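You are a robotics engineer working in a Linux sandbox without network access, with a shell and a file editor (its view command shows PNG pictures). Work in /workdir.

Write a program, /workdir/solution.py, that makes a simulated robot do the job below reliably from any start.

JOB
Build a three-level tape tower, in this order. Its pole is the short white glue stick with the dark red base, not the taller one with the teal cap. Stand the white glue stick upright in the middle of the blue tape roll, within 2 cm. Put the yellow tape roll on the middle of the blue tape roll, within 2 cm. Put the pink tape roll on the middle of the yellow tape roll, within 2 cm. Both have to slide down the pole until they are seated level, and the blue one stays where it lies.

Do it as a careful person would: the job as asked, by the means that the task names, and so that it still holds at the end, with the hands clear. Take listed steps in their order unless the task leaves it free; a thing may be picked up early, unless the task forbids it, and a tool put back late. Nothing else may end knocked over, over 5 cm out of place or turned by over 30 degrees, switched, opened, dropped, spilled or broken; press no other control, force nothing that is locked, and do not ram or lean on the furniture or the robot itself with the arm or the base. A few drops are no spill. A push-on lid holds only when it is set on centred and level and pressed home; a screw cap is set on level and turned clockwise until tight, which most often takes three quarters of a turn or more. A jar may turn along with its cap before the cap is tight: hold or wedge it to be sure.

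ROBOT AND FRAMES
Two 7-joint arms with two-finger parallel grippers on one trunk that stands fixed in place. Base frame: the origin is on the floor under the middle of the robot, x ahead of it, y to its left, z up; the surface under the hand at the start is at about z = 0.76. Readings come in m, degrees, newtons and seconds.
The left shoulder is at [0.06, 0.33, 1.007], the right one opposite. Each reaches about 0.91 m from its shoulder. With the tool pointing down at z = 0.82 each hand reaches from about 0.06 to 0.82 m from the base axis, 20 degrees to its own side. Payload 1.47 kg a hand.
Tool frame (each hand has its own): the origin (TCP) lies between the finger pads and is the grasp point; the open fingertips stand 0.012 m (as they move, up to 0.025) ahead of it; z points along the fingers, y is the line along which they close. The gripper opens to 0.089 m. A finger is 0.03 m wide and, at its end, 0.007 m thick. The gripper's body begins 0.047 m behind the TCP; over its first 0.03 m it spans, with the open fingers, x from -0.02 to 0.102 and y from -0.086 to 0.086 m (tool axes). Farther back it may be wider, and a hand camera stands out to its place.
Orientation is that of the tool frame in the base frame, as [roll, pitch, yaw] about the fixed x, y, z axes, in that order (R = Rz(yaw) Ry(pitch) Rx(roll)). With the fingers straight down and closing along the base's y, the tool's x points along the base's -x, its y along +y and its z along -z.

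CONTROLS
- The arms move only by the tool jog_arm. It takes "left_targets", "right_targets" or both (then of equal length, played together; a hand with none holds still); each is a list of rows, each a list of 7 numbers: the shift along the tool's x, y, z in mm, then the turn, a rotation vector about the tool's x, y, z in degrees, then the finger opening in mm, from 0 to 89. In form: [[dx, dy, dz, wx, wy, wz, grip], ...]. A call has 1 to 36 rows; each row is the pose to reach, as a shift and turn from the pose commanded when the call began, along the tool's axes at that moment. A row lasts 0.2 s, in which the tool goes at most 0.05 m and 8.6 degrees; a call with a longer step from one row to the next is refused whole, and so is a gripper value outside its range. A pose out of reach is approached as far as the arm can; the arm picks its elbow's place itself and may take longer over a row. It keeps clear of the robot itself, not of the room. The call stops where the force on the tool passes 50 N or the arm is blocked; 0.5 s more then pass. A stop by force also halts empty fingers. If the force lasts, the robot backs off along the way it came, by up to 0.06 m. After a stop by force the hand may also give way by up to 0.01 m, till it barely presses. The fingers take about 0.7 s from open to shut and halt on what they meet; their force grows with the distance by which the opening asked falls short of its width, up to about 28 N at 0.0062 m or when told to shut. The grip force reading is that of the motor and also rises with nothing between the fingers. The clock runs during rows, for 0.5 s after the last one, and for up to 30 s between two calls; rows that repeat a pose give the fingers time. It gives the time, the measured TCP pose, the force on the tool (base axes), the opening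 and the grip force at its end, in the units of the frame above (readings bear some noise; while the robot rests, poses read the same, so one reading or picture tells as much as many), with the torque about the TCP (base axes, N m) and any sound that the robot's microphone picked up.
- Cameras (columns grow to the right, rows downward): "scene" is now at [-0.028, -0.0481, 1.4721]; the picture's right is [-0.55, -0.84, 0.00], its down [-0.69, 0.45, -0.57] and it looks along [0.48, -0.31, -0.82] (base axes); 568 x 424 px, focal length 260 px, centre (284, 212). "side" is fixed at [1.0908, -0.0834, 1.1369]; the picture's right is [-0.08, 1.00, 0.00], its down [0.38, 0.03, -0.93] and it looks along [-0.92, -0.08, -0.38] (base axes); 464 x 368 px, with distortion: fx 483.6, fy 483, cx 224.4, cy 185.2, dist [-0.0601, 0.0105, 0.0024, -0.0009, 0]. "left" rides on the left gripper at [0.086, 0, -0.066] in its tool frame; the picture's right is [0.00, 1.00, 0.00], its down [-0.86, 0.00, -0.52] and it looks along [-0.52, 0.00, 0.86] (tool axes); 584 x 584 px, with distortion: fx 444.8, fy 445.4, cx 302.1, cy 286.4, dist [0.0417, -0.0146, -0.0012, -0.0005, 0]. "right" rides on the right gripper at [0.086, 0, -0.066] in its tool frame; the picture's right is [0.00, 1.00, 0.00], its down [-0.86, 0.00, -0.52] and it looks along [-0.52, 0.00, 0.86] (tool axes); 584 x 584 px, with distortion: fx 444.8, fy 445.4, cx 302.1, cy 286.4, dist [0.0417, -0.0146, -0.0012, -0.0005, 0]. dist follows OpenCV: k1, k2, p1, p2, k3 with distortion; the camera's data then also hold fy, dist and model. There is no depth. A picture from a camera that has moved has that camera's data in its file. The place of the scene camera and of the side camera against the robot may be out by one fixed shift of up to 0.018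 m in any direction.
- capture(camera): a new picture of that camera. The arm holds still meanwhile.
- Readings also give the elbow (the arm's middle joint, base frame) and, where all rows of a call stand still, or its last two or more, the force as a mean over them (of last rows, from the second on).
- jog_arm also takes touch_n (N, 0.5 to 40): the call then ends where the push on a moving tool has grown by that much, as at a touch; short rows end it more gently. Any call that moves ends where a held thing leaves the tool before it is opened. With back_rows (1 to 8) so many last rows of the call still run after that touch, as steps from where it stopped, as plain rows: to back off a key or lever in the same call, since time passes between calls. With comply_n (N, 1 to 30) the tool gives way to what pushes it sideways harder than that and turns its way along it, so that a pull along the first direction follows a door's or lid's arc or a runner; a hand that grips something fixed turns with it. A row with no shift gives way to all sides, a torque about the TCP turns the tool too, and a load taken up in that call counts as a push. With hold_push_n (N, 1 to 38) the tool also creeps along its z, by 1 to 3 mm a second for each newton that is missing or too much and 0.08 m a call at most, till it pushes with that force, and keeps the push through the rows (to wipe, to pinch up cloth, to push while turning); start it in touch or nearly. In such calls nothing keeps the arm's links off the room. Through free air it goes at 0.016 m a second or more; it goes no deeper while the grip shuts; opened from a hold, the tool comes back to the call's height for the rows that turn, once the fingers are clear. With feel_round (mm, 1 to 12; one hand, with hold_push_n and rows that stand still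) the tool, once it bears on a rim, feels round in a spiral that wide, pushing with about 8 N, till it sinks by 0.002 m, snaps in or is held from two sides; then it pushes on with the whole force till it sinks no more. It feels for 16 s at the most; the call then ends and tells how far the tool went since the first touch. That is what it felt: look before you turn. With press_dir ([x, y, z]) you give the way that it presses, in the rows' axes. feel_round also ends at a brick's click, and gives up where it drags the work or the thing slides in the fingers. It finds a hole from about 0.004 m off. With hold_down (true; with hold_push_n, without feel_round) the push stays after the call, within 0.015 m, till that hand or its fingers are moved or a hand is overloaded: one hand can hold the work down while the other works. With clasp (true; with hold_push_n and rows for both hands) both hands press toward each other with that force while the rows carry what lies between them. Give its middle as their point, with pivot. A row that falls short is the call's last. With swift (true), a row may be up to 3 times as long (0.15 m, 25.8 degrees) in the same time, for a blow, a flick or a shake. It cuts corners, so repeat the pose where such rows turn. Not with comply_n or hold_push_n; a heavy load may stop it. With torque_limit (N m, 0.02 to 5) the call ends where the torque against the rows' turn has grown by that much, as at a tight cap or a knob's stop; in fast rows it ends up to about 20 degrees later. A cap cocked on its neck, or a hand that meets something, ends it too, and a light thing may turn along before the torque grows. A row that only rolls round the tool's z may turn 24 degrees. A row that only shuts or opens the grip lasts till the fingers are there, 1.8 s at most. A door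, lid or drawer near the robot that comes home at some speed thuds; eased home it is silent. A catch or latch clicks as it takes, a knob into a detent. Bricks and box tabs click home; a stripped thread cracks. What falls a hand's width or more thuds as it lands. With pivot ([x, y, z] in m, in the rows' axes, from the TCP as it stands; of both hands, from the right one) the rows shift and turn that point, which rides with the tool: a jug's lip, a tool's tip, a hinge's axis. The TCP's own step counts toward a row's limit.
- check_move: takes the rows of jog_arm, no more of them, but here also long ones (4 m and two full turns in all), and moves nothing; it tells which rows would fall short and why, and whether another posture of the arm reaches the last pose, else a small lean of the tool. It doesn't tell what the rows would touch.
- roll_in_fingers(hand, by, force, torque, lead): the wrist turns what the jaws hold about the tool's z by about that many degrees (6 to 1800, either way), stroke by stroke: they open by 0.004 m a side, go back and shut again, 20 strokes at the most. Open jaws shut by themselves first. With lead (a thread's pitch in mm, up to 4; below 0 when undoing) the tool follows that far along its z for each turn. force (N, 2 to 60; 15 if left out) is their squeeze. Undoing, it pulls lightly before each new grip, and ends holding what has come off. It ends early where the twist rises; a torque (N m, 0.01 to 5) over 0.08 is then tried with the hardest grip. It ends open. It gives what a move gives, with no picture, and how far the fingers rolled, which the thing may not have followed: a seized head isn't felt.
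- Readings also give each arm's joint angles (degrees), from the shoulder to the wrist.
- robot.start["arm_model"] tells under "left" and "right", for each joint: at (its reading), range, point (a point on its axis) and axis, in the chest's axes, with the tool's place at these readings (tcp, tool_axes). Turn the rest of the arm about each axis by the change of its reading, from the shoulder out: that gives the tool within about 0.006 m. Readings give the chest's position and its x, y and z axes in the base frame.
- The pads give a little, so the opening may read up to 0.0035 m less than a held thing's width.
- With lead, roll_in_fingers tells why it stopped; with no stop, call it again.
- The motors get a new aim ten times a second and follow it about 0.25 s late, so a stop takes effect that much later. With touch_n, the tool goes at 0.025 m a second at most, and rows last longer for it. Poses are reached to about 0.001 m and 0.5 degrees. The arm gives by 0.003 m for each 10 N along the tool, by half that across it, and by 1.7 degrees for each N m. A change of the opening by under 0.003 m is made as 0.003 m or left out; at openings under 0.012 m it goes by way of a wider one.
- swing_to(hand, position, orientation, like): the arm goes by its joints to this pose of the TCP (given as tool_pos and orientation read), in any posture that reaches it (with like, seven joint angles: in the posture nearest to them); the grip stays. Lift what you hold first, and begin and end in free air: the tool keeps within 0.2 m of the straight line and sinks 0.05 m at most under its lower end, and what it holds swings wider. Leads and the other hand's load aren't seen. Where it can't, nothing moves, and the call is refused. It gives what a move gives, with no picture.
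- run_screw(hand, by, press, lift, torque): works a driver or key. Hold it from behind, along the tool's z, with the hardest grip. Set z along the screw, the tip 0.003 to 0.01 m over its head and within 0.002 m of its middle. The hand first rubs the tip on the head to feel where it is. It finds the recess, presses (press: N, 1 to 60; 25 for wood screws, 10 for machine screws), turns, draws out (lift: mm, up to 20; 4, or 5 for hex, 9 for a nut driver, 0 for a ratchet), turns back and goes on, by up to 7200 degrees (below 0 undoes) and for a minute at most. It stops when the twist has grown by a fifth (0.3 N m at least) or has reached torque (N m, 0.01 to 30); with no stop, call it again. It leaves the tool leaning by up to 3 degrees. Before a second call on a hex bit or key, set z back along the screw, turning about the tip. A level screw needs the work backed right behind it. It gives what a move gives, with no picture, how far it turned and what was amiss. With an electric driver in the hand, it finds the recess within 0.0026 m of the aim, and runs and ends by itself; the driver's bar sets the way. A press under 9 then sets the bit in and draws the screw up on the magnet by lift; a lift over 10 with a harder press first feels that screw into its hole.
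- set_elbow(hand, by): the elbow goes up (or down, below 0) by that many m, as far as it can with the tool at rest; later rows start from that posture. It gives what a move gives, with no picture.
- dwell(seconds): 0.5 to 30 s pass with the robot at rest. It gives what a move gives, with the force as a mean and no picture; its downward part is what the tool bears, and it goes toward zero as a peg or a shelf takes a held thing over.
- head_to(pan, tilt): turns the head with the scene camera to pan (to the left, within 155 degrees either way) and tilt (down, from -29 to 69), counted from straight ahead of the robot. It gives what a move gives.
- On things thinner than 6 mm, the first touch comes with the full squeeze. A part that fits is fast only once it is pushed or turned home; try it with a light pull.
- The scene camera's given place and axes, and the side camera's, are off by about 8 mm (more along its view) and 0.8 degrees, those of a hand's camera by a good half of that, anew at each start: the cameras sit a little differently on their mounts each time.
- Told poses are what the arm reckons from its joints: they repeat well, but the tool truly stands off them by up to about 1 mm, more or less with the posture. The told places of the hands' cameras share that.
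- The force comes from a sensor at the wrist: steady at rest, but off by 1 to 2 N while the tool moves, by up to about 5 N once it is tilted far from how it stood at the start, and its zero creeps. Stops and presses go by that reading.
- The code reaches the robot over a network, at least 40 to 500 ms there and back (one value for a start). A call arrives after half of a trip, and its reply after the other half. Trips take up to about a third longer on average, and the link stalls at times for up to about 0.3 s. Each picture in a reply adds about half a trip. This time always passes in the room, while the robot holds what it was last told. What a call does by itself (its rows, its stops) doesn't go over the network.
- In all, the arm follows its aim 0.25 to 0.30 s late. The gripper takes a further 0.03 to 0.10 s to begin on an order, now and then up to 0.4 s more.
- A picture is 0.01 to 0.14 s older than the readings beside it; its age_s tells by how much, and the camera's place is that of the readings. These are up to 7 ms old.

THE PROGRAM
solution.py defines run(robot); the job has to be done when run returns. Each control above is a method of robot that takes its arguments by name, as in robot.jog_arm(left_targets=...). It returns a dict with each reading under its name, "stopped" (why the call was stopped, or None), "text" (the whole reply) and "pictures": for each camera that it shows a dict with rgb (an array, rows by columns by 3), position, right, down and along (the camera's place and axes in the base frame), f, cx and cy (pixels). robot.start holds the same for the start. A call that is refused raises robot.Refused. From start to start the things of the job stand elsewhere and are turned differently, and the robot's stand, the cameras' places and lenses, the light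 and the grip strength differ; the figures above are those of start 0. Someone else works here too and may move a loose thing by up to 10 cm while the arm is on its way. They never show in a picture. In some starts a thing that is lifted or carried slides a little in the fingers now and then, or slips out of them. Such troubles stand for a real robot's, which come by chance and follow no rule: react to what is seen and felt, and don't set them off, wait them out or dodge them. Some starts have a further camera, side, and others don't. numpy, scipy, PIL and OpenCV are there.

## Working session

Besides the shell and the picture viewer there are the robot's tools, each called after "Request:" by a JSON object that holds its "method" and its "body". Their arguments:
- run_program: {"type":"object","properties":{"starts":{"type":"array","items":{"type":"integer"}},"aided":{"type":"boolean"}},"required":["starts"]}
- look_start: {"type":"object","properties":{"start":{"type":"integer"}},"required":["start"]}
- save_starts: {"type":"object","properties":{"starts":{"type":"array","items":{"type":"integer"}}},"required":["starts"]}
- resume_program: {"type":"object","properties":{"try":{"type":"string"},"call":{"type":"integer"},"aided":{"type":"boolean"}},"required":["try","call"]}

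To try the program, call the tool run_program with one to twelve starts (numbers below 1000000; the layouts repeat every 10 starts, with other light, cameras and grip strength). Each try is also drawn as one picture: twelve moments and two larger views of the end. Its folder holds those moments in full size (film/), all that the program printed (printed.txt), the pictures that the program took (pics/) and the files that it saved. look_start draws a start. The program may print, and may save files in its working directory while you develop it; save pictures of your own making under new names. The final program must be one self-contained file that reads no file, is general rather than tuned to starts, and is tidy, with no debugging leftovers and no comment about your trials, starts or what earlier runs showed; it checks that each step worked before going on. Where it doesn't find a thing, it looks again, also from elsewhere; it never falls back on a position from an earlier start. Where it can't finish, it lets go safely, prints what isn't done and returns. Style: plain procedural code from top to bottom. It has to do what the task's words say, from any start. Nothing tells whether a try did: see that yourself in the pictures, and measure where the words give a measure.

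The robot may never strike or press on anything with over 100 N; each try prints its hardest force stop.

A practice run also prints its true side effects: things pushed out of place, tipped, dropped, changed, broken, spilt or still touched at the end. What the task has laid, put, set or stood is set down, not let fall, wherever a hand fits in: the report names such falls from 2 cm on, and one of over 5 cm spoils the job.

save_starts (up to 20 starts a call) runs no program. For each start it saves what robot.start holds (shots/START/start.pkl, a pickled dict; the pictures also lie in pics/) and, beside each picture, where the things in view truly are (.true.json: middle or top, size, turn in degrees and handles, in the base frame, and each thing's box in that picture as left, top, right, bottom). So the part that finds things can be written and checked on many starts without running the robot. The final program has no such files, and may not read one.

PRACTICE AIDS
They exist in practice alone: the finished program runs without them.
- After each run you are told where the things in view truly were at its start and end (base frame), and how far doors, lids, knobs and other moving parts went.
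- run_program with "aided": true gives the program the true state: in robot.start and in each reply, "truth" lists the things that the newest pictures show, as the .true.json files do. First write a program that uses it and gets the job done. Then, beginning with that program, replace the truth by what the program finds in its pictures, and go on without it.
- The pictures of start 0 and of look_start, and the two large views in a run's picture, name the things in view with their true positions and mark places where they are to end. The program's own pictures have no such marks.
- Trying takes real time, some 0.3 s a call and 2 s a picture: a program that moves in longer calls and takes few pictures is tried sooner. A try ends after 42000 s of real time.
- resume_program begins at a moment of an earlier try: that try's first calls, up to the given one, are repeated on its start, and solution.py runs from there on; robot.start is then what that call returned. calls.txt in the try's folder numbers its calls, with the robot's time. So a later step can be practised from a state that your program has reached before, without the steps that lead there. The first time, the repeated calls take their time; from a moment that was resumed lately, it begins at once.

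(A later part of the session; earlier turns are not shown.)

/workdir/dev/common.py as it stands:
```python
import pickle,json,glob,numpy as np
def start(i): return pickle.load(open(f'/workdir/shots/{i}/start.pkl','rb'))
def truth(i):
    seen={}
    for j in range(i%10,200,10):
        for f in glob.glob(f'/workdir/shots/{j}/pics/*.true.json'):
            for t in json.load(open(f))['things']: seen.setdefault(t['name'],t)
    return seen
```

View /workdir/view/all0.png

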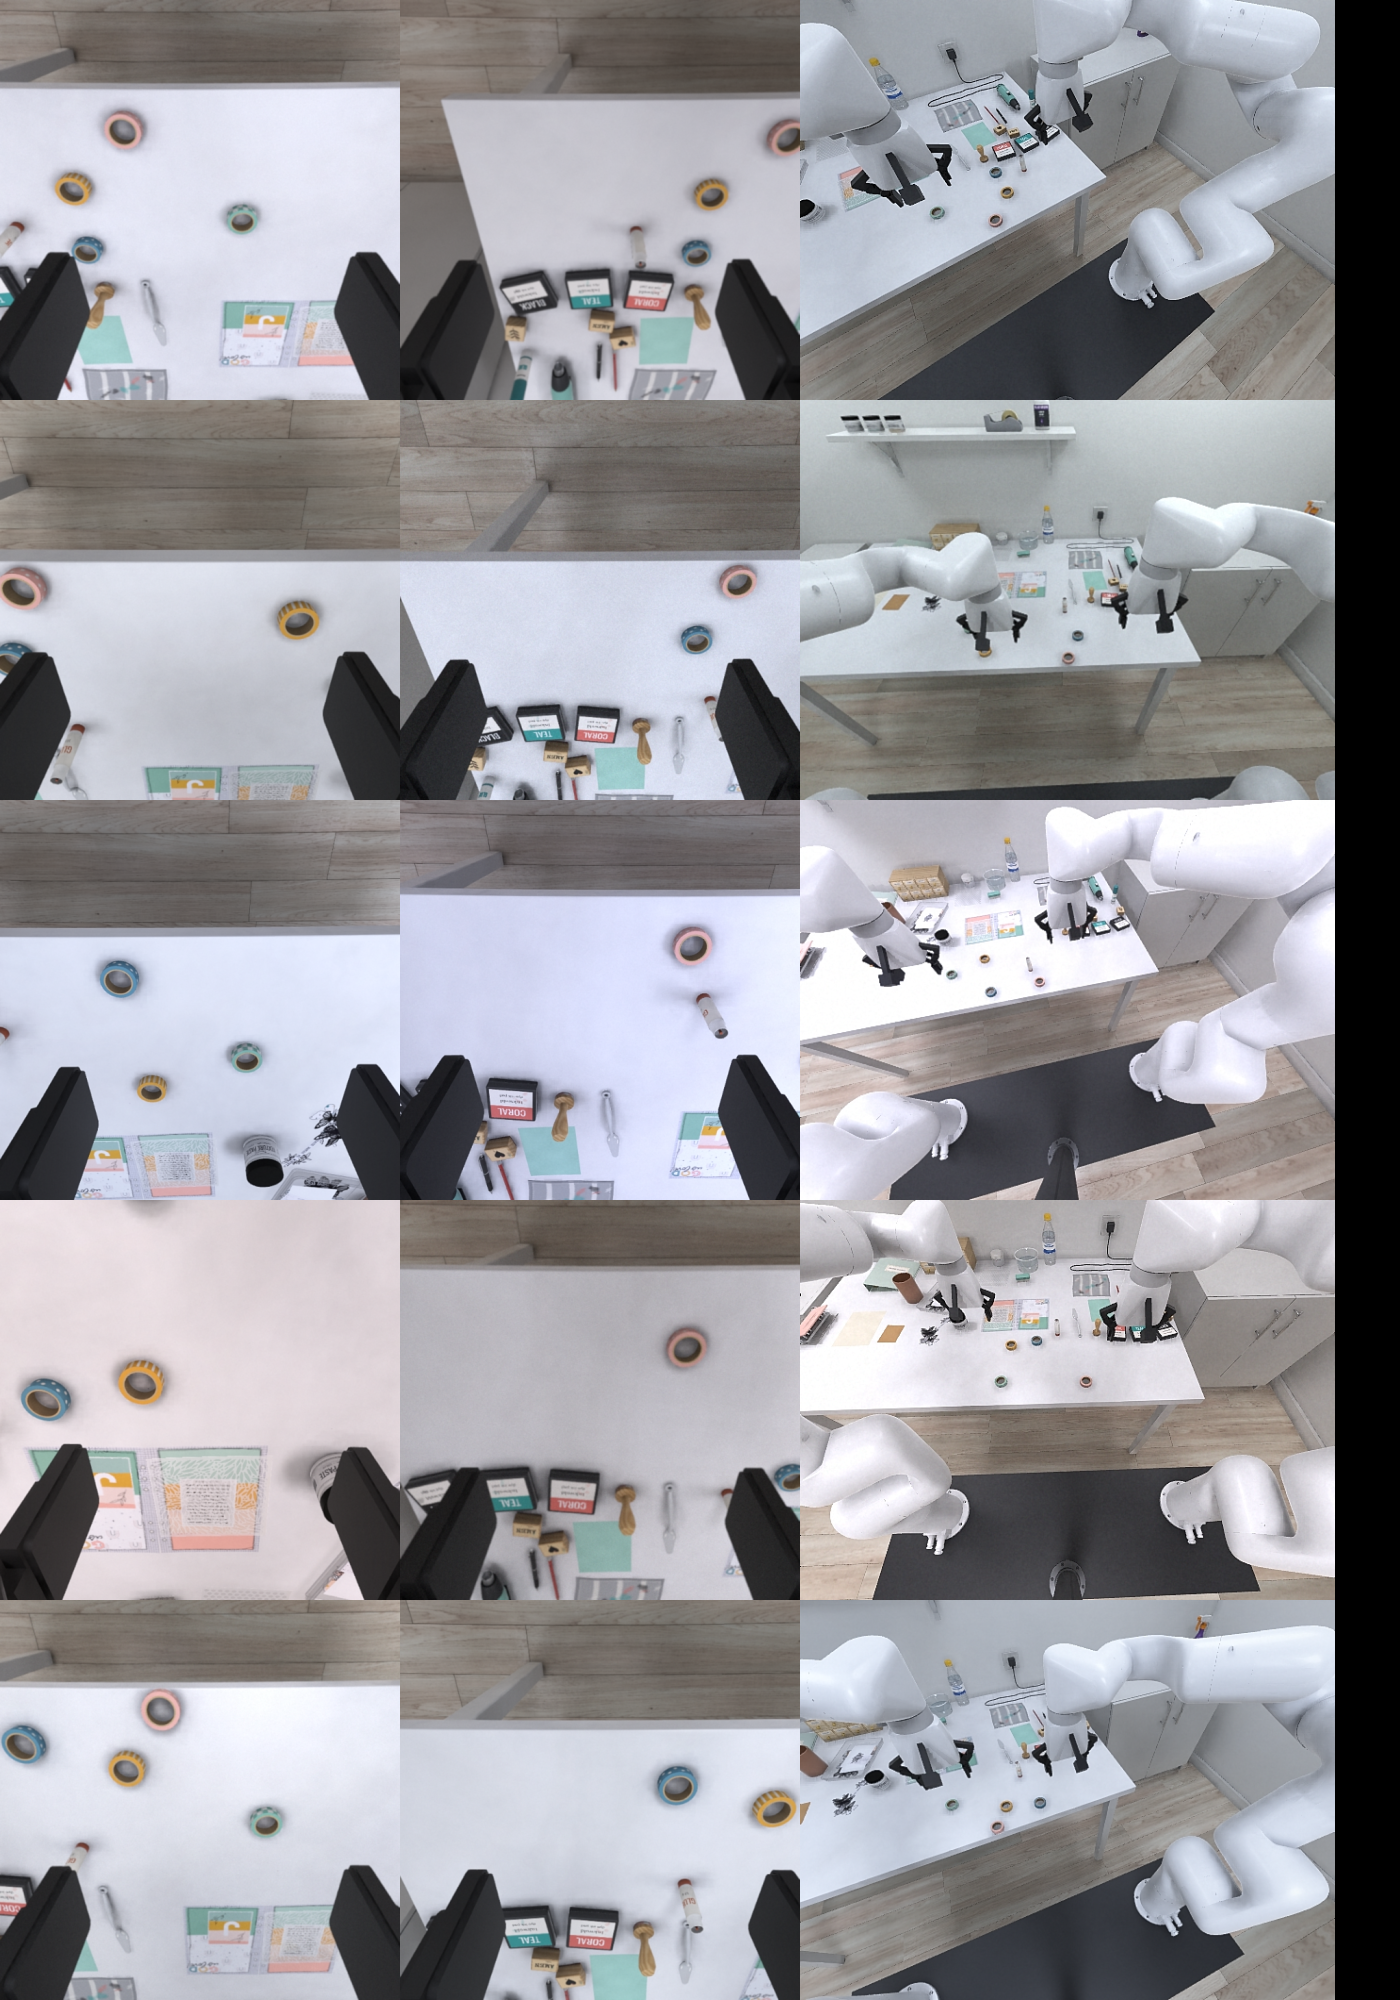

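View /workdir/view/all5.png

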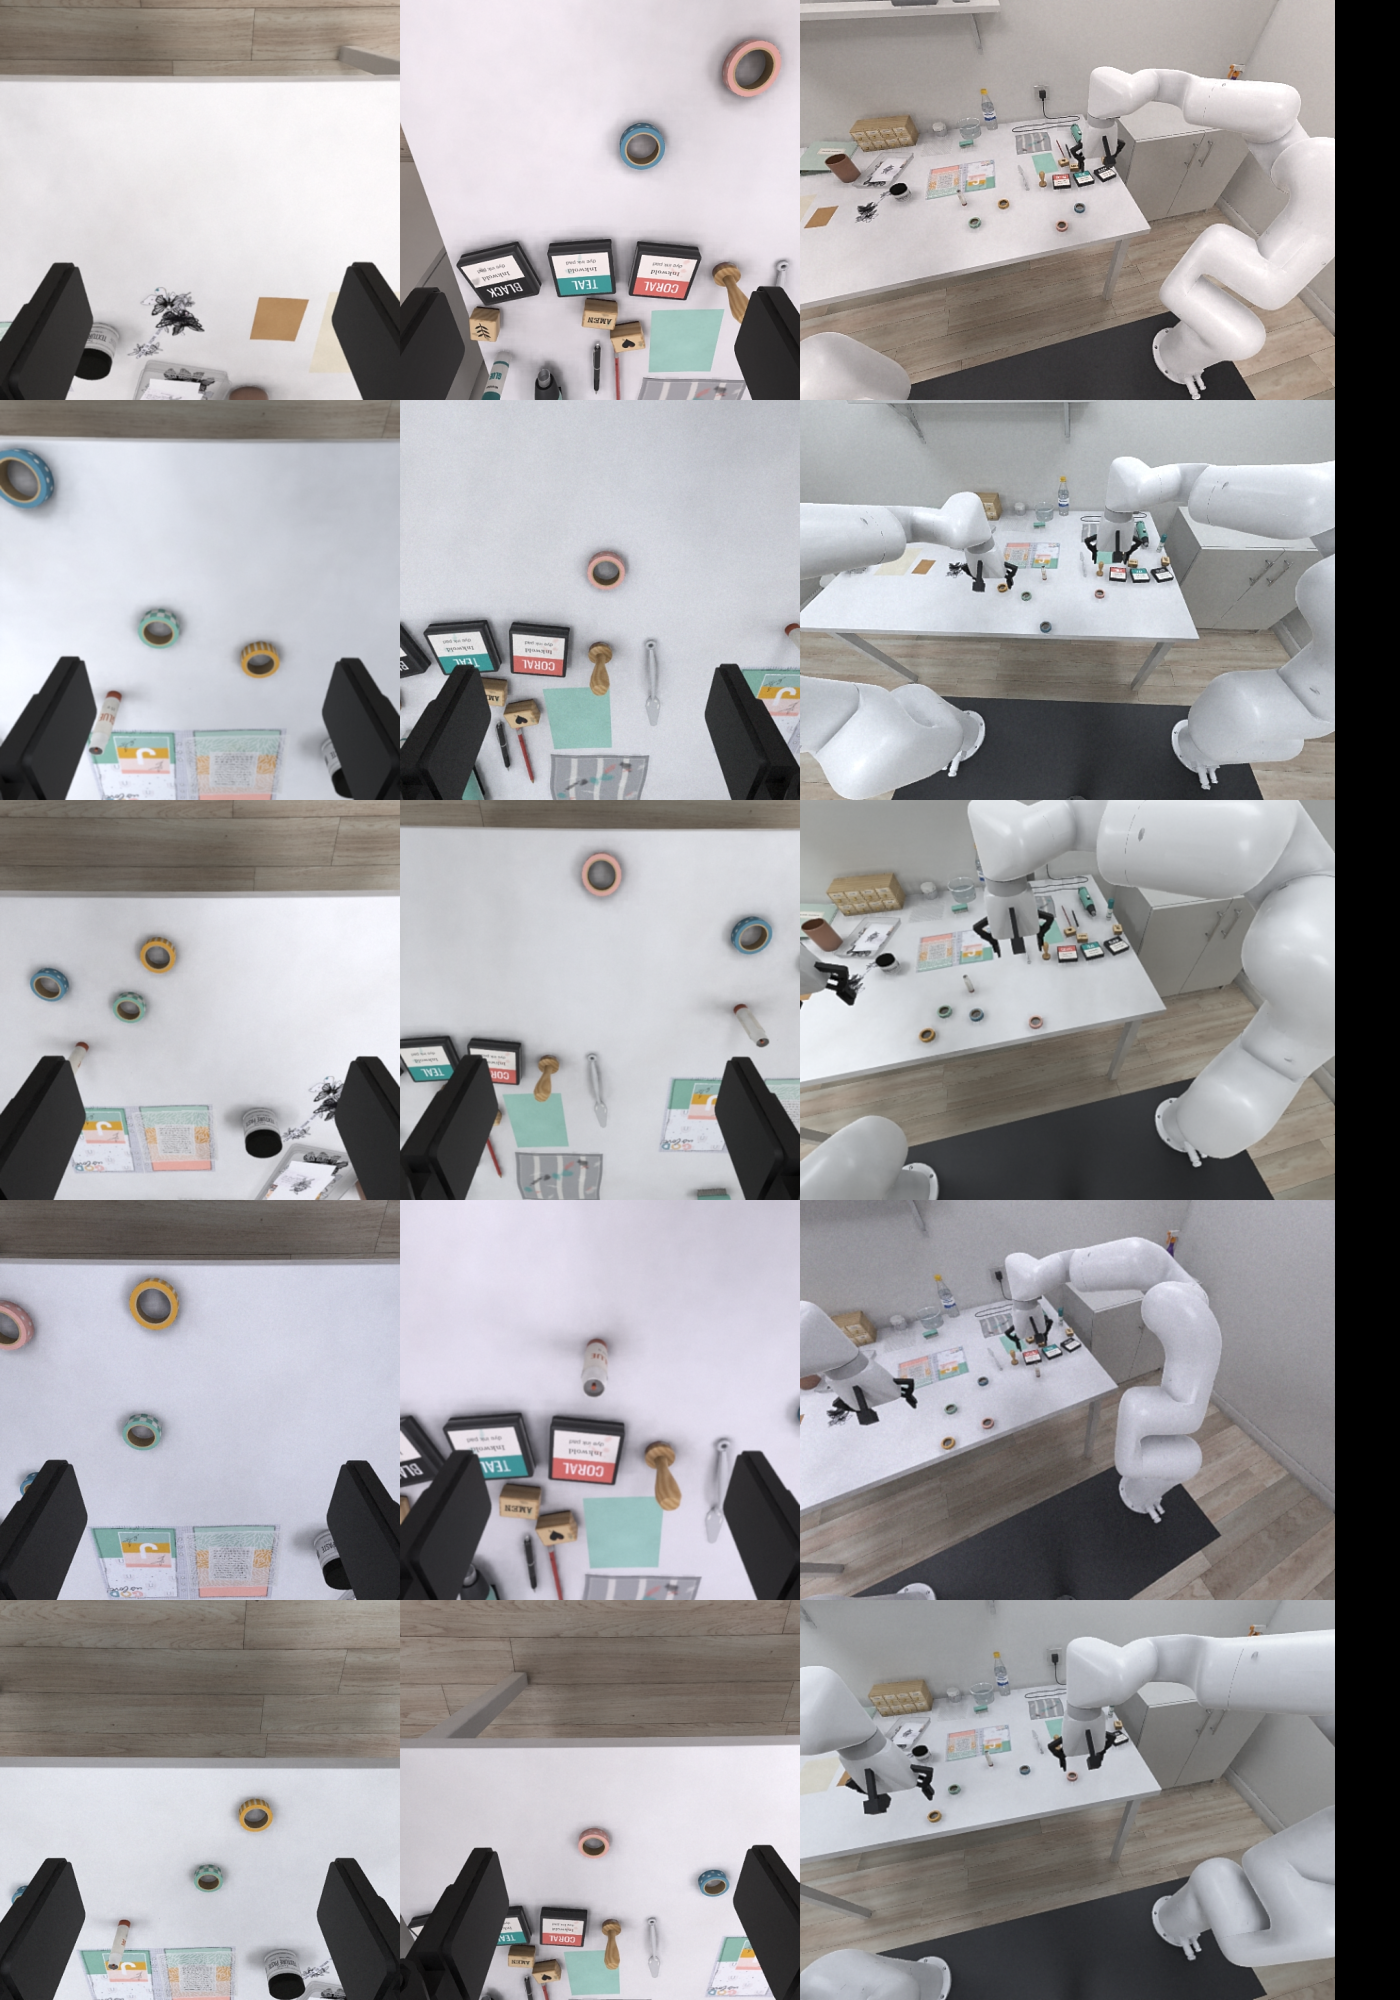

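```bash
cd /workdir/dev && cat > crops.py <<'E'
from common import *
import cv2
items={}
for i in range(20):
    s=start(i)
    for c in ['left','right','side']:
        if c not in s['pictures']: continue
        for t in json.load(open(f'/workdir/shots/{i}/pics/000_{c}.true.json'))['things']:
            if 'box' in t and ('washi' in t['name'] or 'glue' in t['name']):
                l,tp,r,b=t['box']; im=s['pictures'][c]['rgb']
                h=max(r-l,b-tp)//2+8; cx=(l+r)//2; cy=(tp+b)//2
                if cx-h<0 or cy-h<0 or cx+h>im.shape[1] or cy+h>im.shape[0]: continue
                items.setdefault(t['name'],[]).append((h,i,c,im[cy-h:cy+h,cx-h:cx+h]))
rows=[]
for n,L in items.items():
    L.sort(key=lambda a:-a[0])
    print(n,[(a[0],a[1],a[2]) for a in L[:6]])
    rows.append(np.hstack([cv2.resize(a[3],(280,280),interpolation=cv2.INTER_CUBIC) for a in L[:5]]))
cv2.imwrite('../view/crops.png',np.vstack(rows)[...,::-1])
L=[a for a in items['empty glue stick'] if a[2]=='side'][:5]
cv2.imwrite('../view/crops_side.png',np.hstack([cv2.resize(a[3],(300,300),interpolation=cv2.INTER_CUBIC) for a in L])[...,::-1])
E
python3 crops.py
```

```text
yellow washi tape [(48, 18, 'left'), (46, 8, 'left'), (41, 3, 'left'), (41, 19, 'left'), (38, 1, 'left'), (37, 6, 'left')]
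blue washi tape [(45, 3, 'left'), (42, 5, 'right'), (41, 16, 'left'), (39, 12, 'left'), (38, 4, 'right'), (38, 7, 'right')]
pink washi tape [(52, 5, 'right'), (48, 10, 'left'), (45, 15, 'right'), (43, 17, 'right'), (40, 7, 'right'), (39, 11, 'right')]
green washi tape [(40, 18, 'left'), (38, 6, 'left'), (36, 8, 'left'), (35, 10, 'left'), (34, 13, 'left'), (34, 19, 'left')]
empty glue stick [(55, 6, 'left'), (52, 1, 'left'), (52, 8, 'right'), (52, 19, 'left'), (49, 11, 'right'), (48, 4, 'right')]
```

View /workdir/view/crops.png

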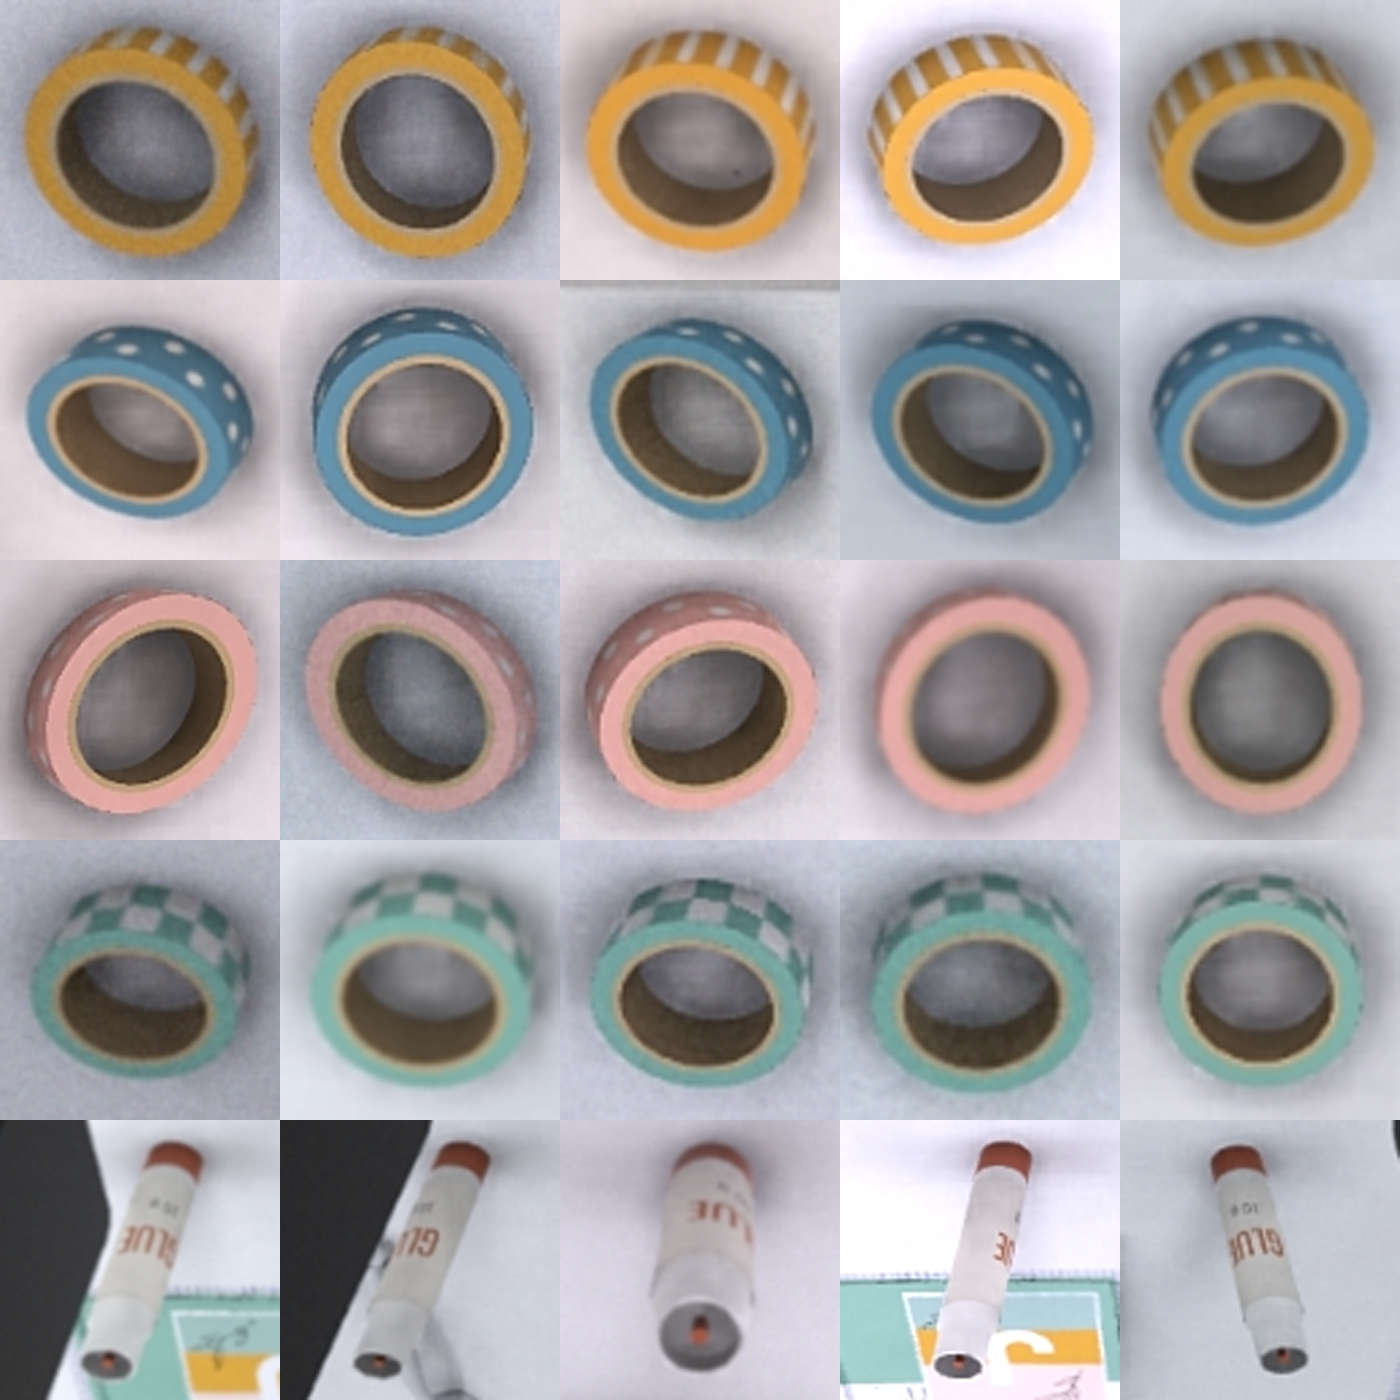

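View /workdir/view/crops_side.png

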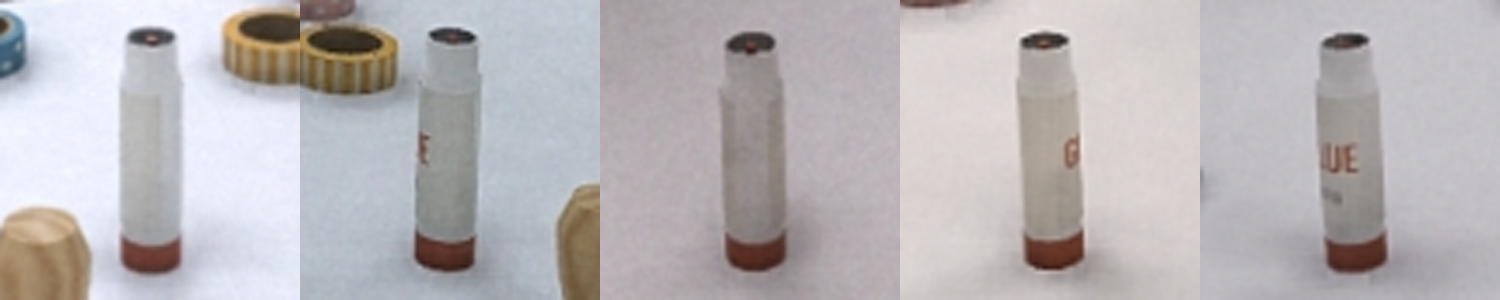

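```bash
cd /workdir && cat > dev/lib0.py <<'E'
import numpy as np, time, pickle
from scipy.spatial.transform import Rotation as Rot
ST={}
def pose(h):
    r=ST['r']
    return np.array(r[h+'_tool_pos']),Rot.from_euler('xyz',r[h+'_orientation'],degrees=True).as_matrix()
def Rt(heading,tilt=0):
    # tool x points along heading (deg), tool z leans toward it by tilt
    a=np.radians(heading);t=np.radians(tilt)
    d=np.array([np.cos(a),np.sin(a),0]);up=np.array([0,0,1.])
    z=-up*np.cos(t)+d*np.sin(t);x=d*np.cos(t)+up*np.sin(t)
    return np.column_stack([x,np.cross(z,x),z])
def rows(h,p,R,grip,step=.04,ang=8):
    p0,R0=pose(h)
    d=R0.T@(np.array(p)-p0)*1000;w=Rot.from_matrix(R0.T@R).as_rotvec(degrees=True)
    n=int(max(1,np.ceil(np.linalg.norm(d)/1000/step),np.ceil(np.linalg.norm(w)/ang)))
    return [list(d*k/n)+list(w*k/n)+[grip] for k in range(1,n+1)]
def go(robot,h,p,R,grip,step=.04,hold=0,**k):
    rr=rows(h,p,R,grip,step); rr+=[rr[-1]]*hold
    t=time.time()
    r=robot.jog_arm(**{h+'_targets':rr},**k);ST['r']=r
    p1,R1=pose(h)
    print('go',h,np.round(p,4),'err mm',np.round((p1-p)*1000,1),'deg',np.round(Rot.from_matrix(R1@R.T).as_rotvec(degrees=True),2),r['stopped'],list(r.get('pictures',{})),r[h+'_joint angles'],'t',r['time_s'],'F',r[h+'_ft_force'],'open',r[h+'_opening'],r[h+'_grasp_force'])
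    return r
E
cat dev/lib0.py > solution.py; cat >> solution.py <<'E'
def run(robot):
    ST['r']=robot.start
    print([a for a in dir(robot) if not a.startswith('_')])
    r=go(robot,'left',[.40,.20,1.0],Rt(180),89)
    print(r['text']); print([k for k in r])
    for p,R in [([.78,.14,.82],Rt(180)),([.78,.14,.82],Rt(-15,20)),([.6,.2,.82],Rt(90))]:
        c=robot.check_move(left_targets=rows('left',p,R,89))
        print({k:v for k,v in c.items() if k!='pictures'})
    c=robot.capture(camera='left'); print(c['text'],list(c))
    for g in (89,60,45,19,0):
        go(robot,'left',[.48,.20,.795],Rt(180),g,hold=4)
        r=go(robot,'left',[.48,.20,.765],Rt(180),g,step=.002,touch_n=3)
        print(r['text'] if g==89 else '')
    robot.capture(camera='side')
    go(robot,'left',[.48,.20,.9],Rt(180),89)
    go(robot,'left',[.48,.20,.9],Rt(90),89)
    go(robot,'left',[.48,.20,.9],Rt(0),89)
    robot.capture(camera='side')
E
```

```text
(no output)
```

Request:
{"method": "run_program", "body": {"starts": [0], "aided": true}}

```text
start 0: the program ran to its end; ended at 32 s after 20 calls; force stops 0; side effects: none; picture: runs/002_start0/film.png
truly, at the start (base frame, m): empty glue stick middle [0.588, -0.257, 0.797], turned 156.0 degrees; yellow washi tape middle [0.519, -0.156, 0.767], turned -119.0 degrees; blue washi tape middle [0.628, -0.16, 0.767], turned -90.0 degrees; pink washi tape middle [0.436, -0.076, 0.767], turned 11.0 degrees; green washi tape middle [0.57, 0.075, 0.767], turned -90.0 degrees; teal ink pad lid middle [0.707, -0.331, 0.773], turned -85.0 degrees; teal ink pad middle [0.707, -0.331, 0.767], turned -85.0 degrees; coral ink pad lid middle [0.712, -0.232, 0.773], turned -97.0 degrees; coral ink pad middle [0.712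, -0.232, 0.767], turned -97.0 degrees
truly, at the end (base frame, m): empty glue stick middle [0.588, -0.257, 0.797], turned 156.0 degrees; white craft table top [0.85, 0.3, 0.76], turned -90.0 degrees; yellow washi tape middle [0.519, -0.156, 0.767], turned -119.0 degrees; blue washi tape middle [0.628, -0.16, 0.767], turned -90.0 degrees; pink washi tape middle [0.436, -0.076, 0.767], turned 11.0 degrees; green washi tape middle [0.57, 0.075, 0.767], turned -90.0 degrees; jar lid middle [0.785, 0.423, 0.809], turned -78.0 degrees; leaf stencil middle [0.84, 0.271, 0.761], its own corners [[0.76, 0.344, 0.761], [0.767, 0.191, 0.762], [0.919, 0.198, 0.762], [0.912, 0.351, 0.762]], 100% lying open; texture paste jar middle [0.785, 0.423, 0.786], turned -78.0 degrees; tall verse card middle [0.848, 0.267, 0.761], its own corners [[0.801, 0.303, 0.761], [0.801, 0.23, 0.761], [0.895, 0.23, 0.761], [0.895, 0.303, 0.761]], 100% lying open; striped binder page middle [0.852, 0.266, 0.761], its own corners [[0.745, 0.336, 0.761], [0.75, 0.189, 0.762], [0.959, 0.196, 0.761], [0.954, 0.344, 0.761]], 100% lying open; rainbow binder page middle [0.855, 0.121, 0.761], its own corners [[0.75, 0.194, 0.761], [0.75, 0.048, 0.761], [0.96, 0.048, 0.761], [0.96, 0.193, 0.761]], 100% lying open; paste spatula middle [0.791, -0.072, 0.769], turned 6.0 degrees; teal ink pad lid middle [0.707, -0.331, 0.773], turned -85.0 degrees; teal ink pad middle [0.707, -0.331, 0.767], turned -85.0 degrees; ink blending tool middle [0.72, -0.15, 0.797], turned -90.0 degrees
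g as the tool got
go left [0.48  0.2   0.795] err mm [-0.1  0.  -0.1] deg [-0.  0.  0.] None [] [29.4, 11.6, -12.1, 134.9, 4.4, 33.8, -166.0] t 10.3 F [0.1, 0.4, 0.1] open 0.0601 0.2
go left [0.48  0.2   0.765] err mm [ 0.3 -0.2 16.4] deg [-0.  0.  0.] stopped in row 9 (left hand): the force on the tool changed by as much as was asked; the commanded pose now lies on the row's line, as far along as the tool got [] [28.9, 13.7, -11.4, 135.1, 5.2, 31.6, -166.6] t 12.8 F [0.1, 0.3, 0.5] open 0.0601 0.0

go left [0.48  0.2   0.795] err mm [ 0.1  0.1 -0.8] deg [-0.  0.  0.] None [] [29.0, 11.8, -11.6, 134.9, 4.3, 33.6, -166.0] t 14.5 F [0.2, 0.5, 0.1] open 0.0449 0.1
go left [0.48  0.2   0.765] err mm [-0.1  0.3 18.6] deg [-0.  0.  0.] stopped in row 8 (left hand): the force on the tool changed by as much as was asked; the commanded pose now lies on the row's line, as far along as the tool got [] [28.6, 13.3, -11.2, 135.2, 4.9, 31.9, -166.4] t 16.8 F [0.2, 0.2, 0.7] open 0.0449 0.1

go left [0.48  0.2   0.795] err mm [ 0.1 -0.3  0.2] deg [-0.  0.  0.] None [] [28.7, 11.6, -11.3, 134.8, 4.1, 33.9, -165.8] t 18.5 F [-0.2, 0.2, 0.0] open 0.0187 0.0
go left [0.48  0.2   0.765] err mm [ 0.2 -0.4 20.4] deg [-0.   0.1  0. ] stopped in row 7 (left hand): the force on the tool changed by as much as was asked; the commanded pose now lies on the row's line, as far along as the tool got [] [28.4, 13.1, -10.9, 135.0, 4.6, 32.3, -166.2] t 20.6 F [0.0, 0.4, 0.3] open 0.0187 0.1

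go left [0.48  0.2   0.795] err mm [-0.2  0.1 -0.1] deg [-0.  0.  0.] None [] [28.4, 11.6, -11.1, 134.9, 4.0, 33.8, -165.8] t 22.3 F [-0.1, 0.2, 0.1] open 0.0 22.6
go left [0.48  0.2   0.765] err mm [ 0.   0.3 19.3] deg [-0.   0.1  0. ] stopped in row 7 (left hand): the force on the tool changed by as much as was asked; the commanded pose now lies on the row's line, as far along as the tool got [] [28.1, 13.2, -10.7, 135.1, 4.6, 32.1, -166.2] t 24.4 F [0.0, 0.4, 0.5] open 0.0 23.4

go left [0.48 0.2  0.9 ] err mm [-0.6  0.  -0.3] deg [ 0.4 -0.1  0. ] None [] [28.2, -1.0, -10.8, 129.7, -0.8, 51.2, -162.1] t 26.0 F [-0.1, 0.4, 0.0] open 0.0889 0.0
go left [0.48 0.2  0.9 ] err mm [-0.1 -0.4  0.1] deg [-0.37 -0.18 23.8 ] None [] [131.2, -104.2, -60.6, 122.3, -86.9, 121.9, -175.5] t 30.6 F [0.1, 0.2, 0.2] open 0.0889 0.1
go left [0.48 0.2  0.9 ] err mm [-0.1 -0.3  0.2] deg [-3.300e-01 -7.000e-02  1.139e+02] None [] [131.3, -104.0, -60.7, 122.3, -86.9, 121.9, -175.4] t 31.5 F [0.1, 0.3, 0.3] open 0.0889 0.0
```

```bash
cd /workdir && ls runs/002_start0 runs/002_start0/pics; head -c 5000 runs/002_start0/printed.txt; cat runs/002_start0/calls.txt | cut -c1-150 | head -8
```

```text
runs/002_start0:
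calls.txt
film
film.png
pics
printed.txt
solution.py

runs/002_start0/pics:
000_left.json
000_left.png
000_right.json
000_right.png
000_scene.json
000_scene.png
000_side.json
000_side.png
005_left.json
005_left.png
020_side.json
020_side.png
025_side.json
025_side.png
['Refused', 'start']
go left [0.4 0.2 1. ] err mm [ 0.3  0.5 -0.1] deg [-0.2  0.   0. ] None [] [32.2, -22.1, -10.0, 132.9, -3.9, 68.8, -155.7] t 1.7 F [-0.5, 0.5, 0.1] open 0.0889 0.1
time_s: 1.7
left_tool_pos: [0.4003, 0.2005, 0.9999]
left_orientation: [-179.8, 0.0, 180.0]
left_ft_force: [-0.5, 0.5, 0.1]
left_moment: [-0.06, -0.07, 0.0]
left_opening: 0.0889
left_grasp_force: 0.1
left_joint angles: [32.2, -22.1, -10.0, 132.9, -3.9, 68.8, -155.7]
left_elbow: [0.0119, 0.371, 1.2979]
right_tool_pos: [0.3877, -0.3043, 1.0636]
right_orientation: [179.8, 0.0, 179.9]
right_ft_force: [-0.2, 0.0, -0.2]
right_moment: [0.0, -0.04, -0.01]
right_opening: 0.0889
right_grasp_force: 0.1
right_joint angles: [73.6, -49.8, -44.7, 126.0, -32.4, 93.3, -141.1]
right_elbow: [0.0391, -0.5319, 1.225]
left joints allow a turn about the tool's z of: [20.0, -360.0]
chest position: [0.0001, 0.0002, 1.007]
chest axes: [[1.0, 0.0, 0.0], [0.0, 1.0, 0.0], [0.0, 0.0, 1.0]]
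head pan, tilt: [-33.0, 55.1]
['stopped', 'text', 'time_s', 'left_tool_pos', 'left_orientation', 'left_ft_force', 'left_moment', 'left_opening', 'left_grasp_force', 'left_joint angles', 'left_elbow', 'right_tool_pos', 'right_orientation', 'right_ft_force', 'right_moment', 'right_opening', 'right_grasp_force', 'right_joint angles', 'right_elbow', "left joints allow a turn about the tool's z of", 'chest position', 'chest axes', 'head pan, tilt', 'truth', 'pictures']
{'stopped': None, 'text': 'left hand would fall short: row 11 (row 11: the arm is stretched; short by 0.026 m and 0.0 degrees; no clear posture reaches the last pose from here; it does with the tool turned by [0.0, -30.0, 0.0] degrees about the base axes)', 'left hand would fall short': 'row 11 (row 11: the arm is stretched; short by 0.026 m and 0.0 degrees; no clear posture reaches the last pose from here; it does with the tool turned by [0.0, -30.0, 0.0] degrees about the base axes)', 'truth': [{'name': 'empty glue stick', 'centre': [0.588, -0.257, 0.797], 'size': [0.019, 0.019, 0.074], 'yaw': 156.0, 'tilt': 0, 'foot_top_z': [0.76, 0.834]}, {'name': 'yellow washi tape', 'centre': [0.519, -0.156, 0.767], 'size': [0.045, 0.045, 0.017], 'yaw': -119.0, 'tilt': 0, 'foot_top_z': [0.759, 0.776]}, {'name': 'blue washi tape', 'centre': [0.628, -0.16, 0.767], 'size': [0.045, 0.045, 0.017], 'yaw': -90.0, 'tilt': 0, 'foot_top_z': [0.759, 0.776]}, {'name': 'pink washi tape', 'centre': [0.436, -0.076, 0.767], 'size': [0.045, 0.045, 0.017], 'yaw': 11.0, 'tilt': 0, 'foot_top_z': [0.759, 0.776]}, {'name': 'green washi tape', 'centre': [0.57, 0.075, 0.767], 'size': [0.045, 0.045, 0.017], 'yaw': -90.0, 'tilt': 0, 'foot_top_z': [0.759, 0.776]}, {'name': 'teal ink pad lid', 'centre': [0.707, -0.331, 0.773], 'size': [0.076, 0.076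, 0.012], 'yaw': -85.0, 'tilt': 0, 'foot_top_z': [0.767, 0.779]}, {'name': 'teal ink pad', 'centre': [0.707, -0.331, 0.767], 'size': [0.076, 0.076, 0.014], 'yaw': -85.0, 'tilt': 0, 'foot_top_z': [0.76, 0.774]}, {'name': 'coral ink pad lid', 'centre': [0.712, -0.232, 0.773], 'size': [0.076, 0.076, 0.012], 'yaw': -97.0, 'tilt': 0, 'foot_top_z': [0.767, 0.779]}, {'name': 'coral ink pad', 'centre': [0.712, -0.232, 0.767], 'size': [0.076, 0.076, 0.014], 'yaw': -97.0, 'tilt': 0, 'foot_top_z': [0.76, 0.774]}]}
{'stopped': None, 'text': 'every row is in reach', 'every row is in reach': '', 'truth': [{'name': 'empty glue stick', 'centre': [0.588, -0.257, 0.797], 'size': [0.019, 0.019, 0.074], 'yaw': 156.0, 'tilt': 0, 'foot_top_z': [0.76, 0.834]}, {'name': 'yellow washi tape', 'centre': [0.519, -0.156, 0.767], 'size': [0.045, 0.045, 0.017], 'yaw': -119.0, 'tilt': 0, 'foot_top_z': [0.759, 0.776]}, {'name': 'blue washi tape', 'centre': [0.628, -0.16, 0.767], 'size': [0.045, 0.045, 0.017], 'yaw': -90.0, 'tilt': 0, 'foot_top_z': [0.759, 0.776]}, {'name': 'pink washi tape', 'centre': [0.436, -0.076, 0.767], 'size': [0.045, 0.045, 0.017], 'yaw': 11.0, 'tilt': 0, 'foot_top_z': [0.759, 0.776]}, {'name': 'green washi tape', 'centre': [0.57, 0.075, 0.767], 'size': [0.045, 0.045, 0.017], 'yaw': -90.0, 'tilt': 0, 'foot_top_z': [0.759, 0.776]}, {'name': 'teal ink pad lid', 'centre': [0.707, -0.331, 0.773], 'size': [0.076, 0.076, 0.012], 'yaw': -85.0, 'tilt': 0, 'foot_top_z': [0.767, 0.779]}, {'name': 'teal ink pad', 'centre': [0.707, -0.331, 0.767], 'size': [0.076, 0.076, 0.014], 'yaw': -85.0, 'tilt': 0, 'foot_top_z': [0.76, 0.774]}, {'name': 'coral ink pad lid', 'centre': [0.712, -0.232, 0.773], 'size': [0.076, 0.076, 0.012], 'yaw': -97.0, 'tilt': 0, 'foot_top_z': [0.767, 0.779]}, {'name': 'coral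 ink pad', 'centre': [0.712, -0.232, 0.767], 'size': [0.076, 0.076, 0.014], 'yaw': -97.0, 'tilt': 0, 'foot_top_z': [0.76, 0.774]}]}
{'stopped': None, 'text': 'left hand would fall short: row 9, 10, 11, 12 (row 9: joint 7 at its end (1 is at the shoulder); short by 0.024 m and 8.0 degrees; another posture of the arm reaches the last pose)', 'left hand would fall short': 'row 9, 10, 11, 12 (row 9: joint 7 at its end (1 is at the shoulder)1 1.7 s jog_arm
2 1.9 s check_move
3 2.0 s check_move
4 2.2 s check_move
5 2.4 s capture
6 5.2 s jog_arm
7 8.6 s jog_arm
8 10.3 s jog_arm
```

View /workdir/runs/002_start0/film.png

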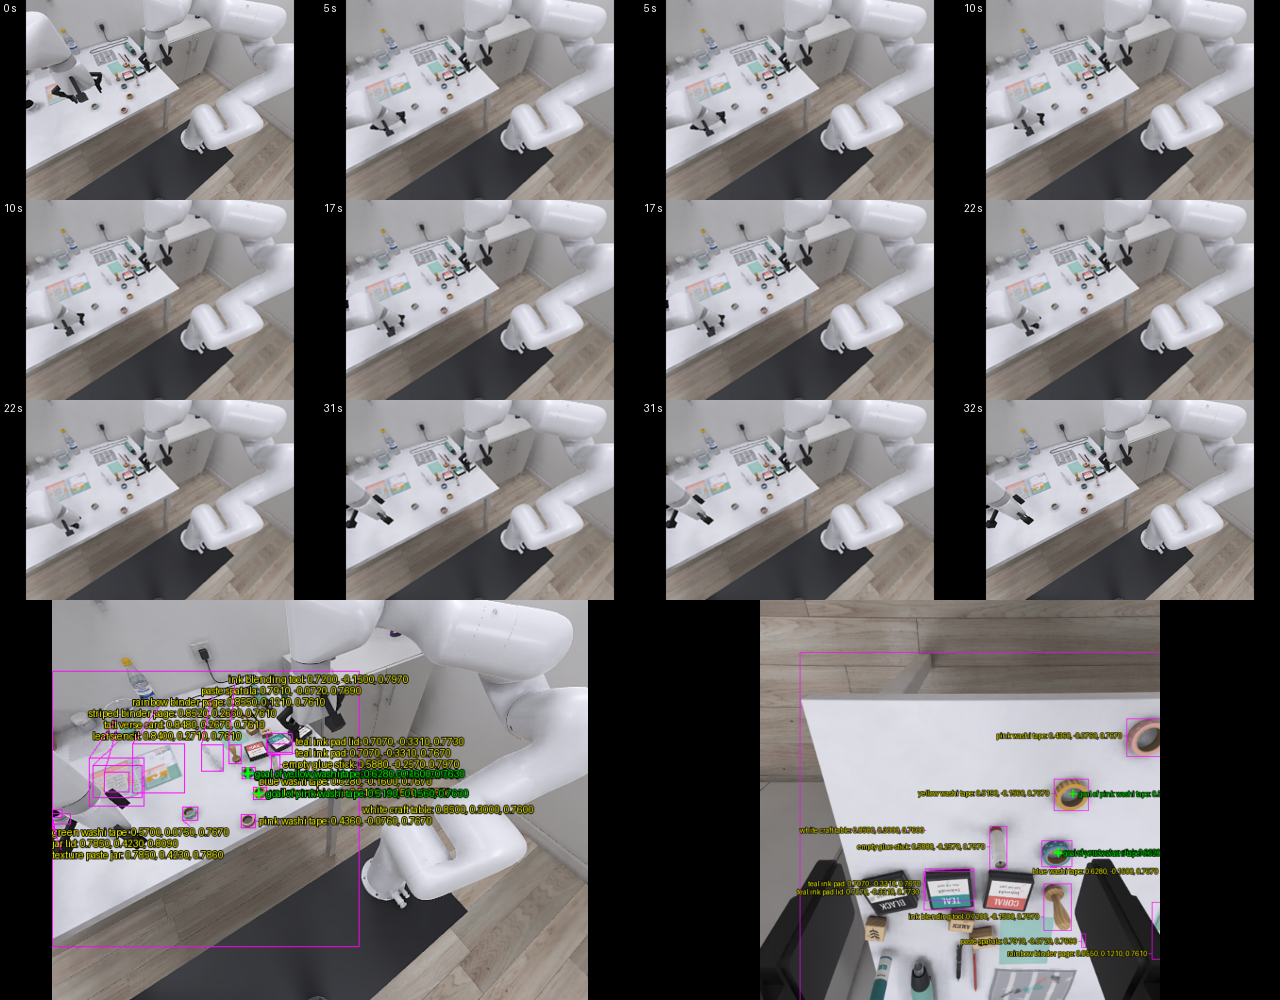

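```bash
cd /workdir && grep -v "'truth'" runs/002_start0/printed.txt | tail -n +24 | cut -c1-330 | head -42 | grep -v '^right\|^chest\|^head'; python3 -c "
import cv2,numpy as np
a=[cv2.resize(cv2.imread(f'runs/002_start0/pics/{n}_side.png'),None,fx=1.6,fy=1.6) for n in ('020','025')]
cv2.imwrite('view/a.png',np.hstack(a))"; ls runs/002_start0/film
```

```text
go left [0.48  0.2   0.795] err mm [-0.5  0.3 -0.3] deg [-0.  0.  0.] None [] [30.1, 11.6, -12.7, 135.0, 4.6, 33.7, -166.2] t 5.2 F [0.0, 0.2, 0.5] open 0.0889 0.1
go left [0.48  0.2   0.765] err mm [0.  0.4 7.4] deg [-0.  0.  0.] stopped in row 14 (left hand): the force on the tool changed by as much as was asked; the commanded pose now lies on the row's line, as far along as the tool got [] [29.2, 15.1, -11.7, 135.2, 6.0, 30.2, -167.3] t 8.6 F [0.0, 0.3, 0.6] open 0.0889 0.1
time_s: 8.6
left_tool_pos: [0.48, 0.2004, 0.7724]
left_orientation: [-180.0, 0.0, -180.0]
left_ft_force: [0.0, 0.3, 0.6]
left_moment: [-0.04, 0.0, 0.01]
left_opening: 0.0889
left_grasp_force: 0.1
left_joint angles: [29.2, 15.1, -11.7, 135.2, 6.0, 30.2, -167.3]
left_elbow: [0.175, 0.278, 1.277]
left joints allow a turn about the tool's z of: [10.0, -360.0]
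stopped in row 14 (left hand): the force on the tool changed by as much as was asked; the commanded pose now lies on the row's line, as far along as the tool got
go left [0.48  0.2   0.795] err mm [-0.1  0.  -0.1] deg [-0.  0.  0.] None [] [29.4, 11.6, -12.1, 134.9, 4.4, 33.8, -166.0] t 10.3 F [0.1, 0.4, 0.1] open 0.0601 0.2
go left [0.48  0.2   0.765] err mm [ 0.3 -0.2 16.4] deg [-0.  0.  0.] stopped in row 9 (left hand): the force on the tool changed by as much as was asked; the commanded pose now lies on the row's line, as far along as the tool got [] [28.9, 13.7, -11.4, 135.1, 5.2, 31.6, -166.6] t 12.8 F [0.1, 0.3, 0.5] open 0.0601 0.0

go left [0.48  0.2   0.795] err mm [ 0.1  0.1 -0.8] deg [-0.  0.  0.] None [] [29.0, 11.8, -11.6, 134.9, 4.3, 33.6, -166.0] t 14.5 F [0.2, 0.5, 0.1] open 0.0449 0.1
go left [0.48  0.2   0.765] err mm [-0.1  0.3 18.6] deg [-0.  0.  0.] stopped in row 8 (left hand): the force on the tool changed by as much as was asked; the commanded pose now lies on the row's line, as far along as the tool got [] [28.6, 13.3, -11.2, 135.2, 4.9, 31.9, -166.4] t 16.8 F [0.2, 0.2, 0.7] open 0.0449 0.1

go left [0.48  0.2   0.795] err mm [ 0.1 -0.3  0.2] deg [-0.  0.  0.] None [] [28.7, 11.6, -11.3, 134.8, 4.1, 33.9, -165.8] t 18.5 F [-0.2, 0.2, 0.0] open 0.0187 0.0
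go left [0.48  0.2   0.765] err mm [ 0.2 -0.4 20.4] deg [-0.   0.1  0. ] stopped in row 7 (left hand): the force on the tool changed by as much as was asked; the commanded pose now lies on the row's line, as far along as the tool got [] [28.4, 13.1, -10.9, 135.0, 4.6, 32.3, -166.2] t 20.6 F [0.0, 0.4, 0.3] open 0.0187 0.1

go left [0.48  0.2   0.795] err mm [-0.2  0.1 -0.1] deg [-0.  0.  0.] None [] [28.4, 11.6, -11.1, 134.9, 4.0, 33.8, -165.8] t 22.3 F [-0.1, 0.2, 0.1] open 0.0 22.6
go left [0.48  0.2   0.765] err mm [ 0.   0.3 19.3] deg [-0.   0.1  0. ] stopped in row 7 (left hand): the force on the tool changed by as much as was asked; the commanded pose now lies on the row's line, as far along as the tool got [] [28.1, 13.2, -10.7, 135.1, 4.6, 32.1, -166.2] t 24.4 F [0.0, 0.4, 0.5] open 0.0 23.4

go left [0.48 0.2  0.9 ] err mm [-0.6  0.  -0.3] deg [ 0.4 -0.1  0. ] None [] [28.2, -1.0, -10.8, 129.7, -0.8, 51.2, -162.1] t 26.0 F [-0.1, 0.4, 0.0] open 0.0889 0.0
go left [0.48 0.2  0.9 ] err mm [-0.1 -0.4  0.1] deg [-0.37 -0.18 23.8 ] None [] [131.2, -104.2, -60.6, 122.3, -86.9, 121.9, -175.5] t 30.6 F [0.1, 0.2, 0.2] open 0.0889 0.1
go left [0.48 0.2  0.9 ] err mm [-0.1 -0.3  0.2] deg [-3.300e-01 -7.000e-02  1.139e+02] None [] [131.3, -104.0, -60.7, 122.3, -86.9, 121.9, -175.4] t 31.5 F [0.1, 0.3, 0.3] open 0.0889 0.0
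00_0s.png
01_5s.png
02_5s.png
03_10s.png
04_10s.png
05_17s.png
06_17s.png
07_22s.png
08_22s.png
09_31s.png
10_31s.png
11_32s.png
```

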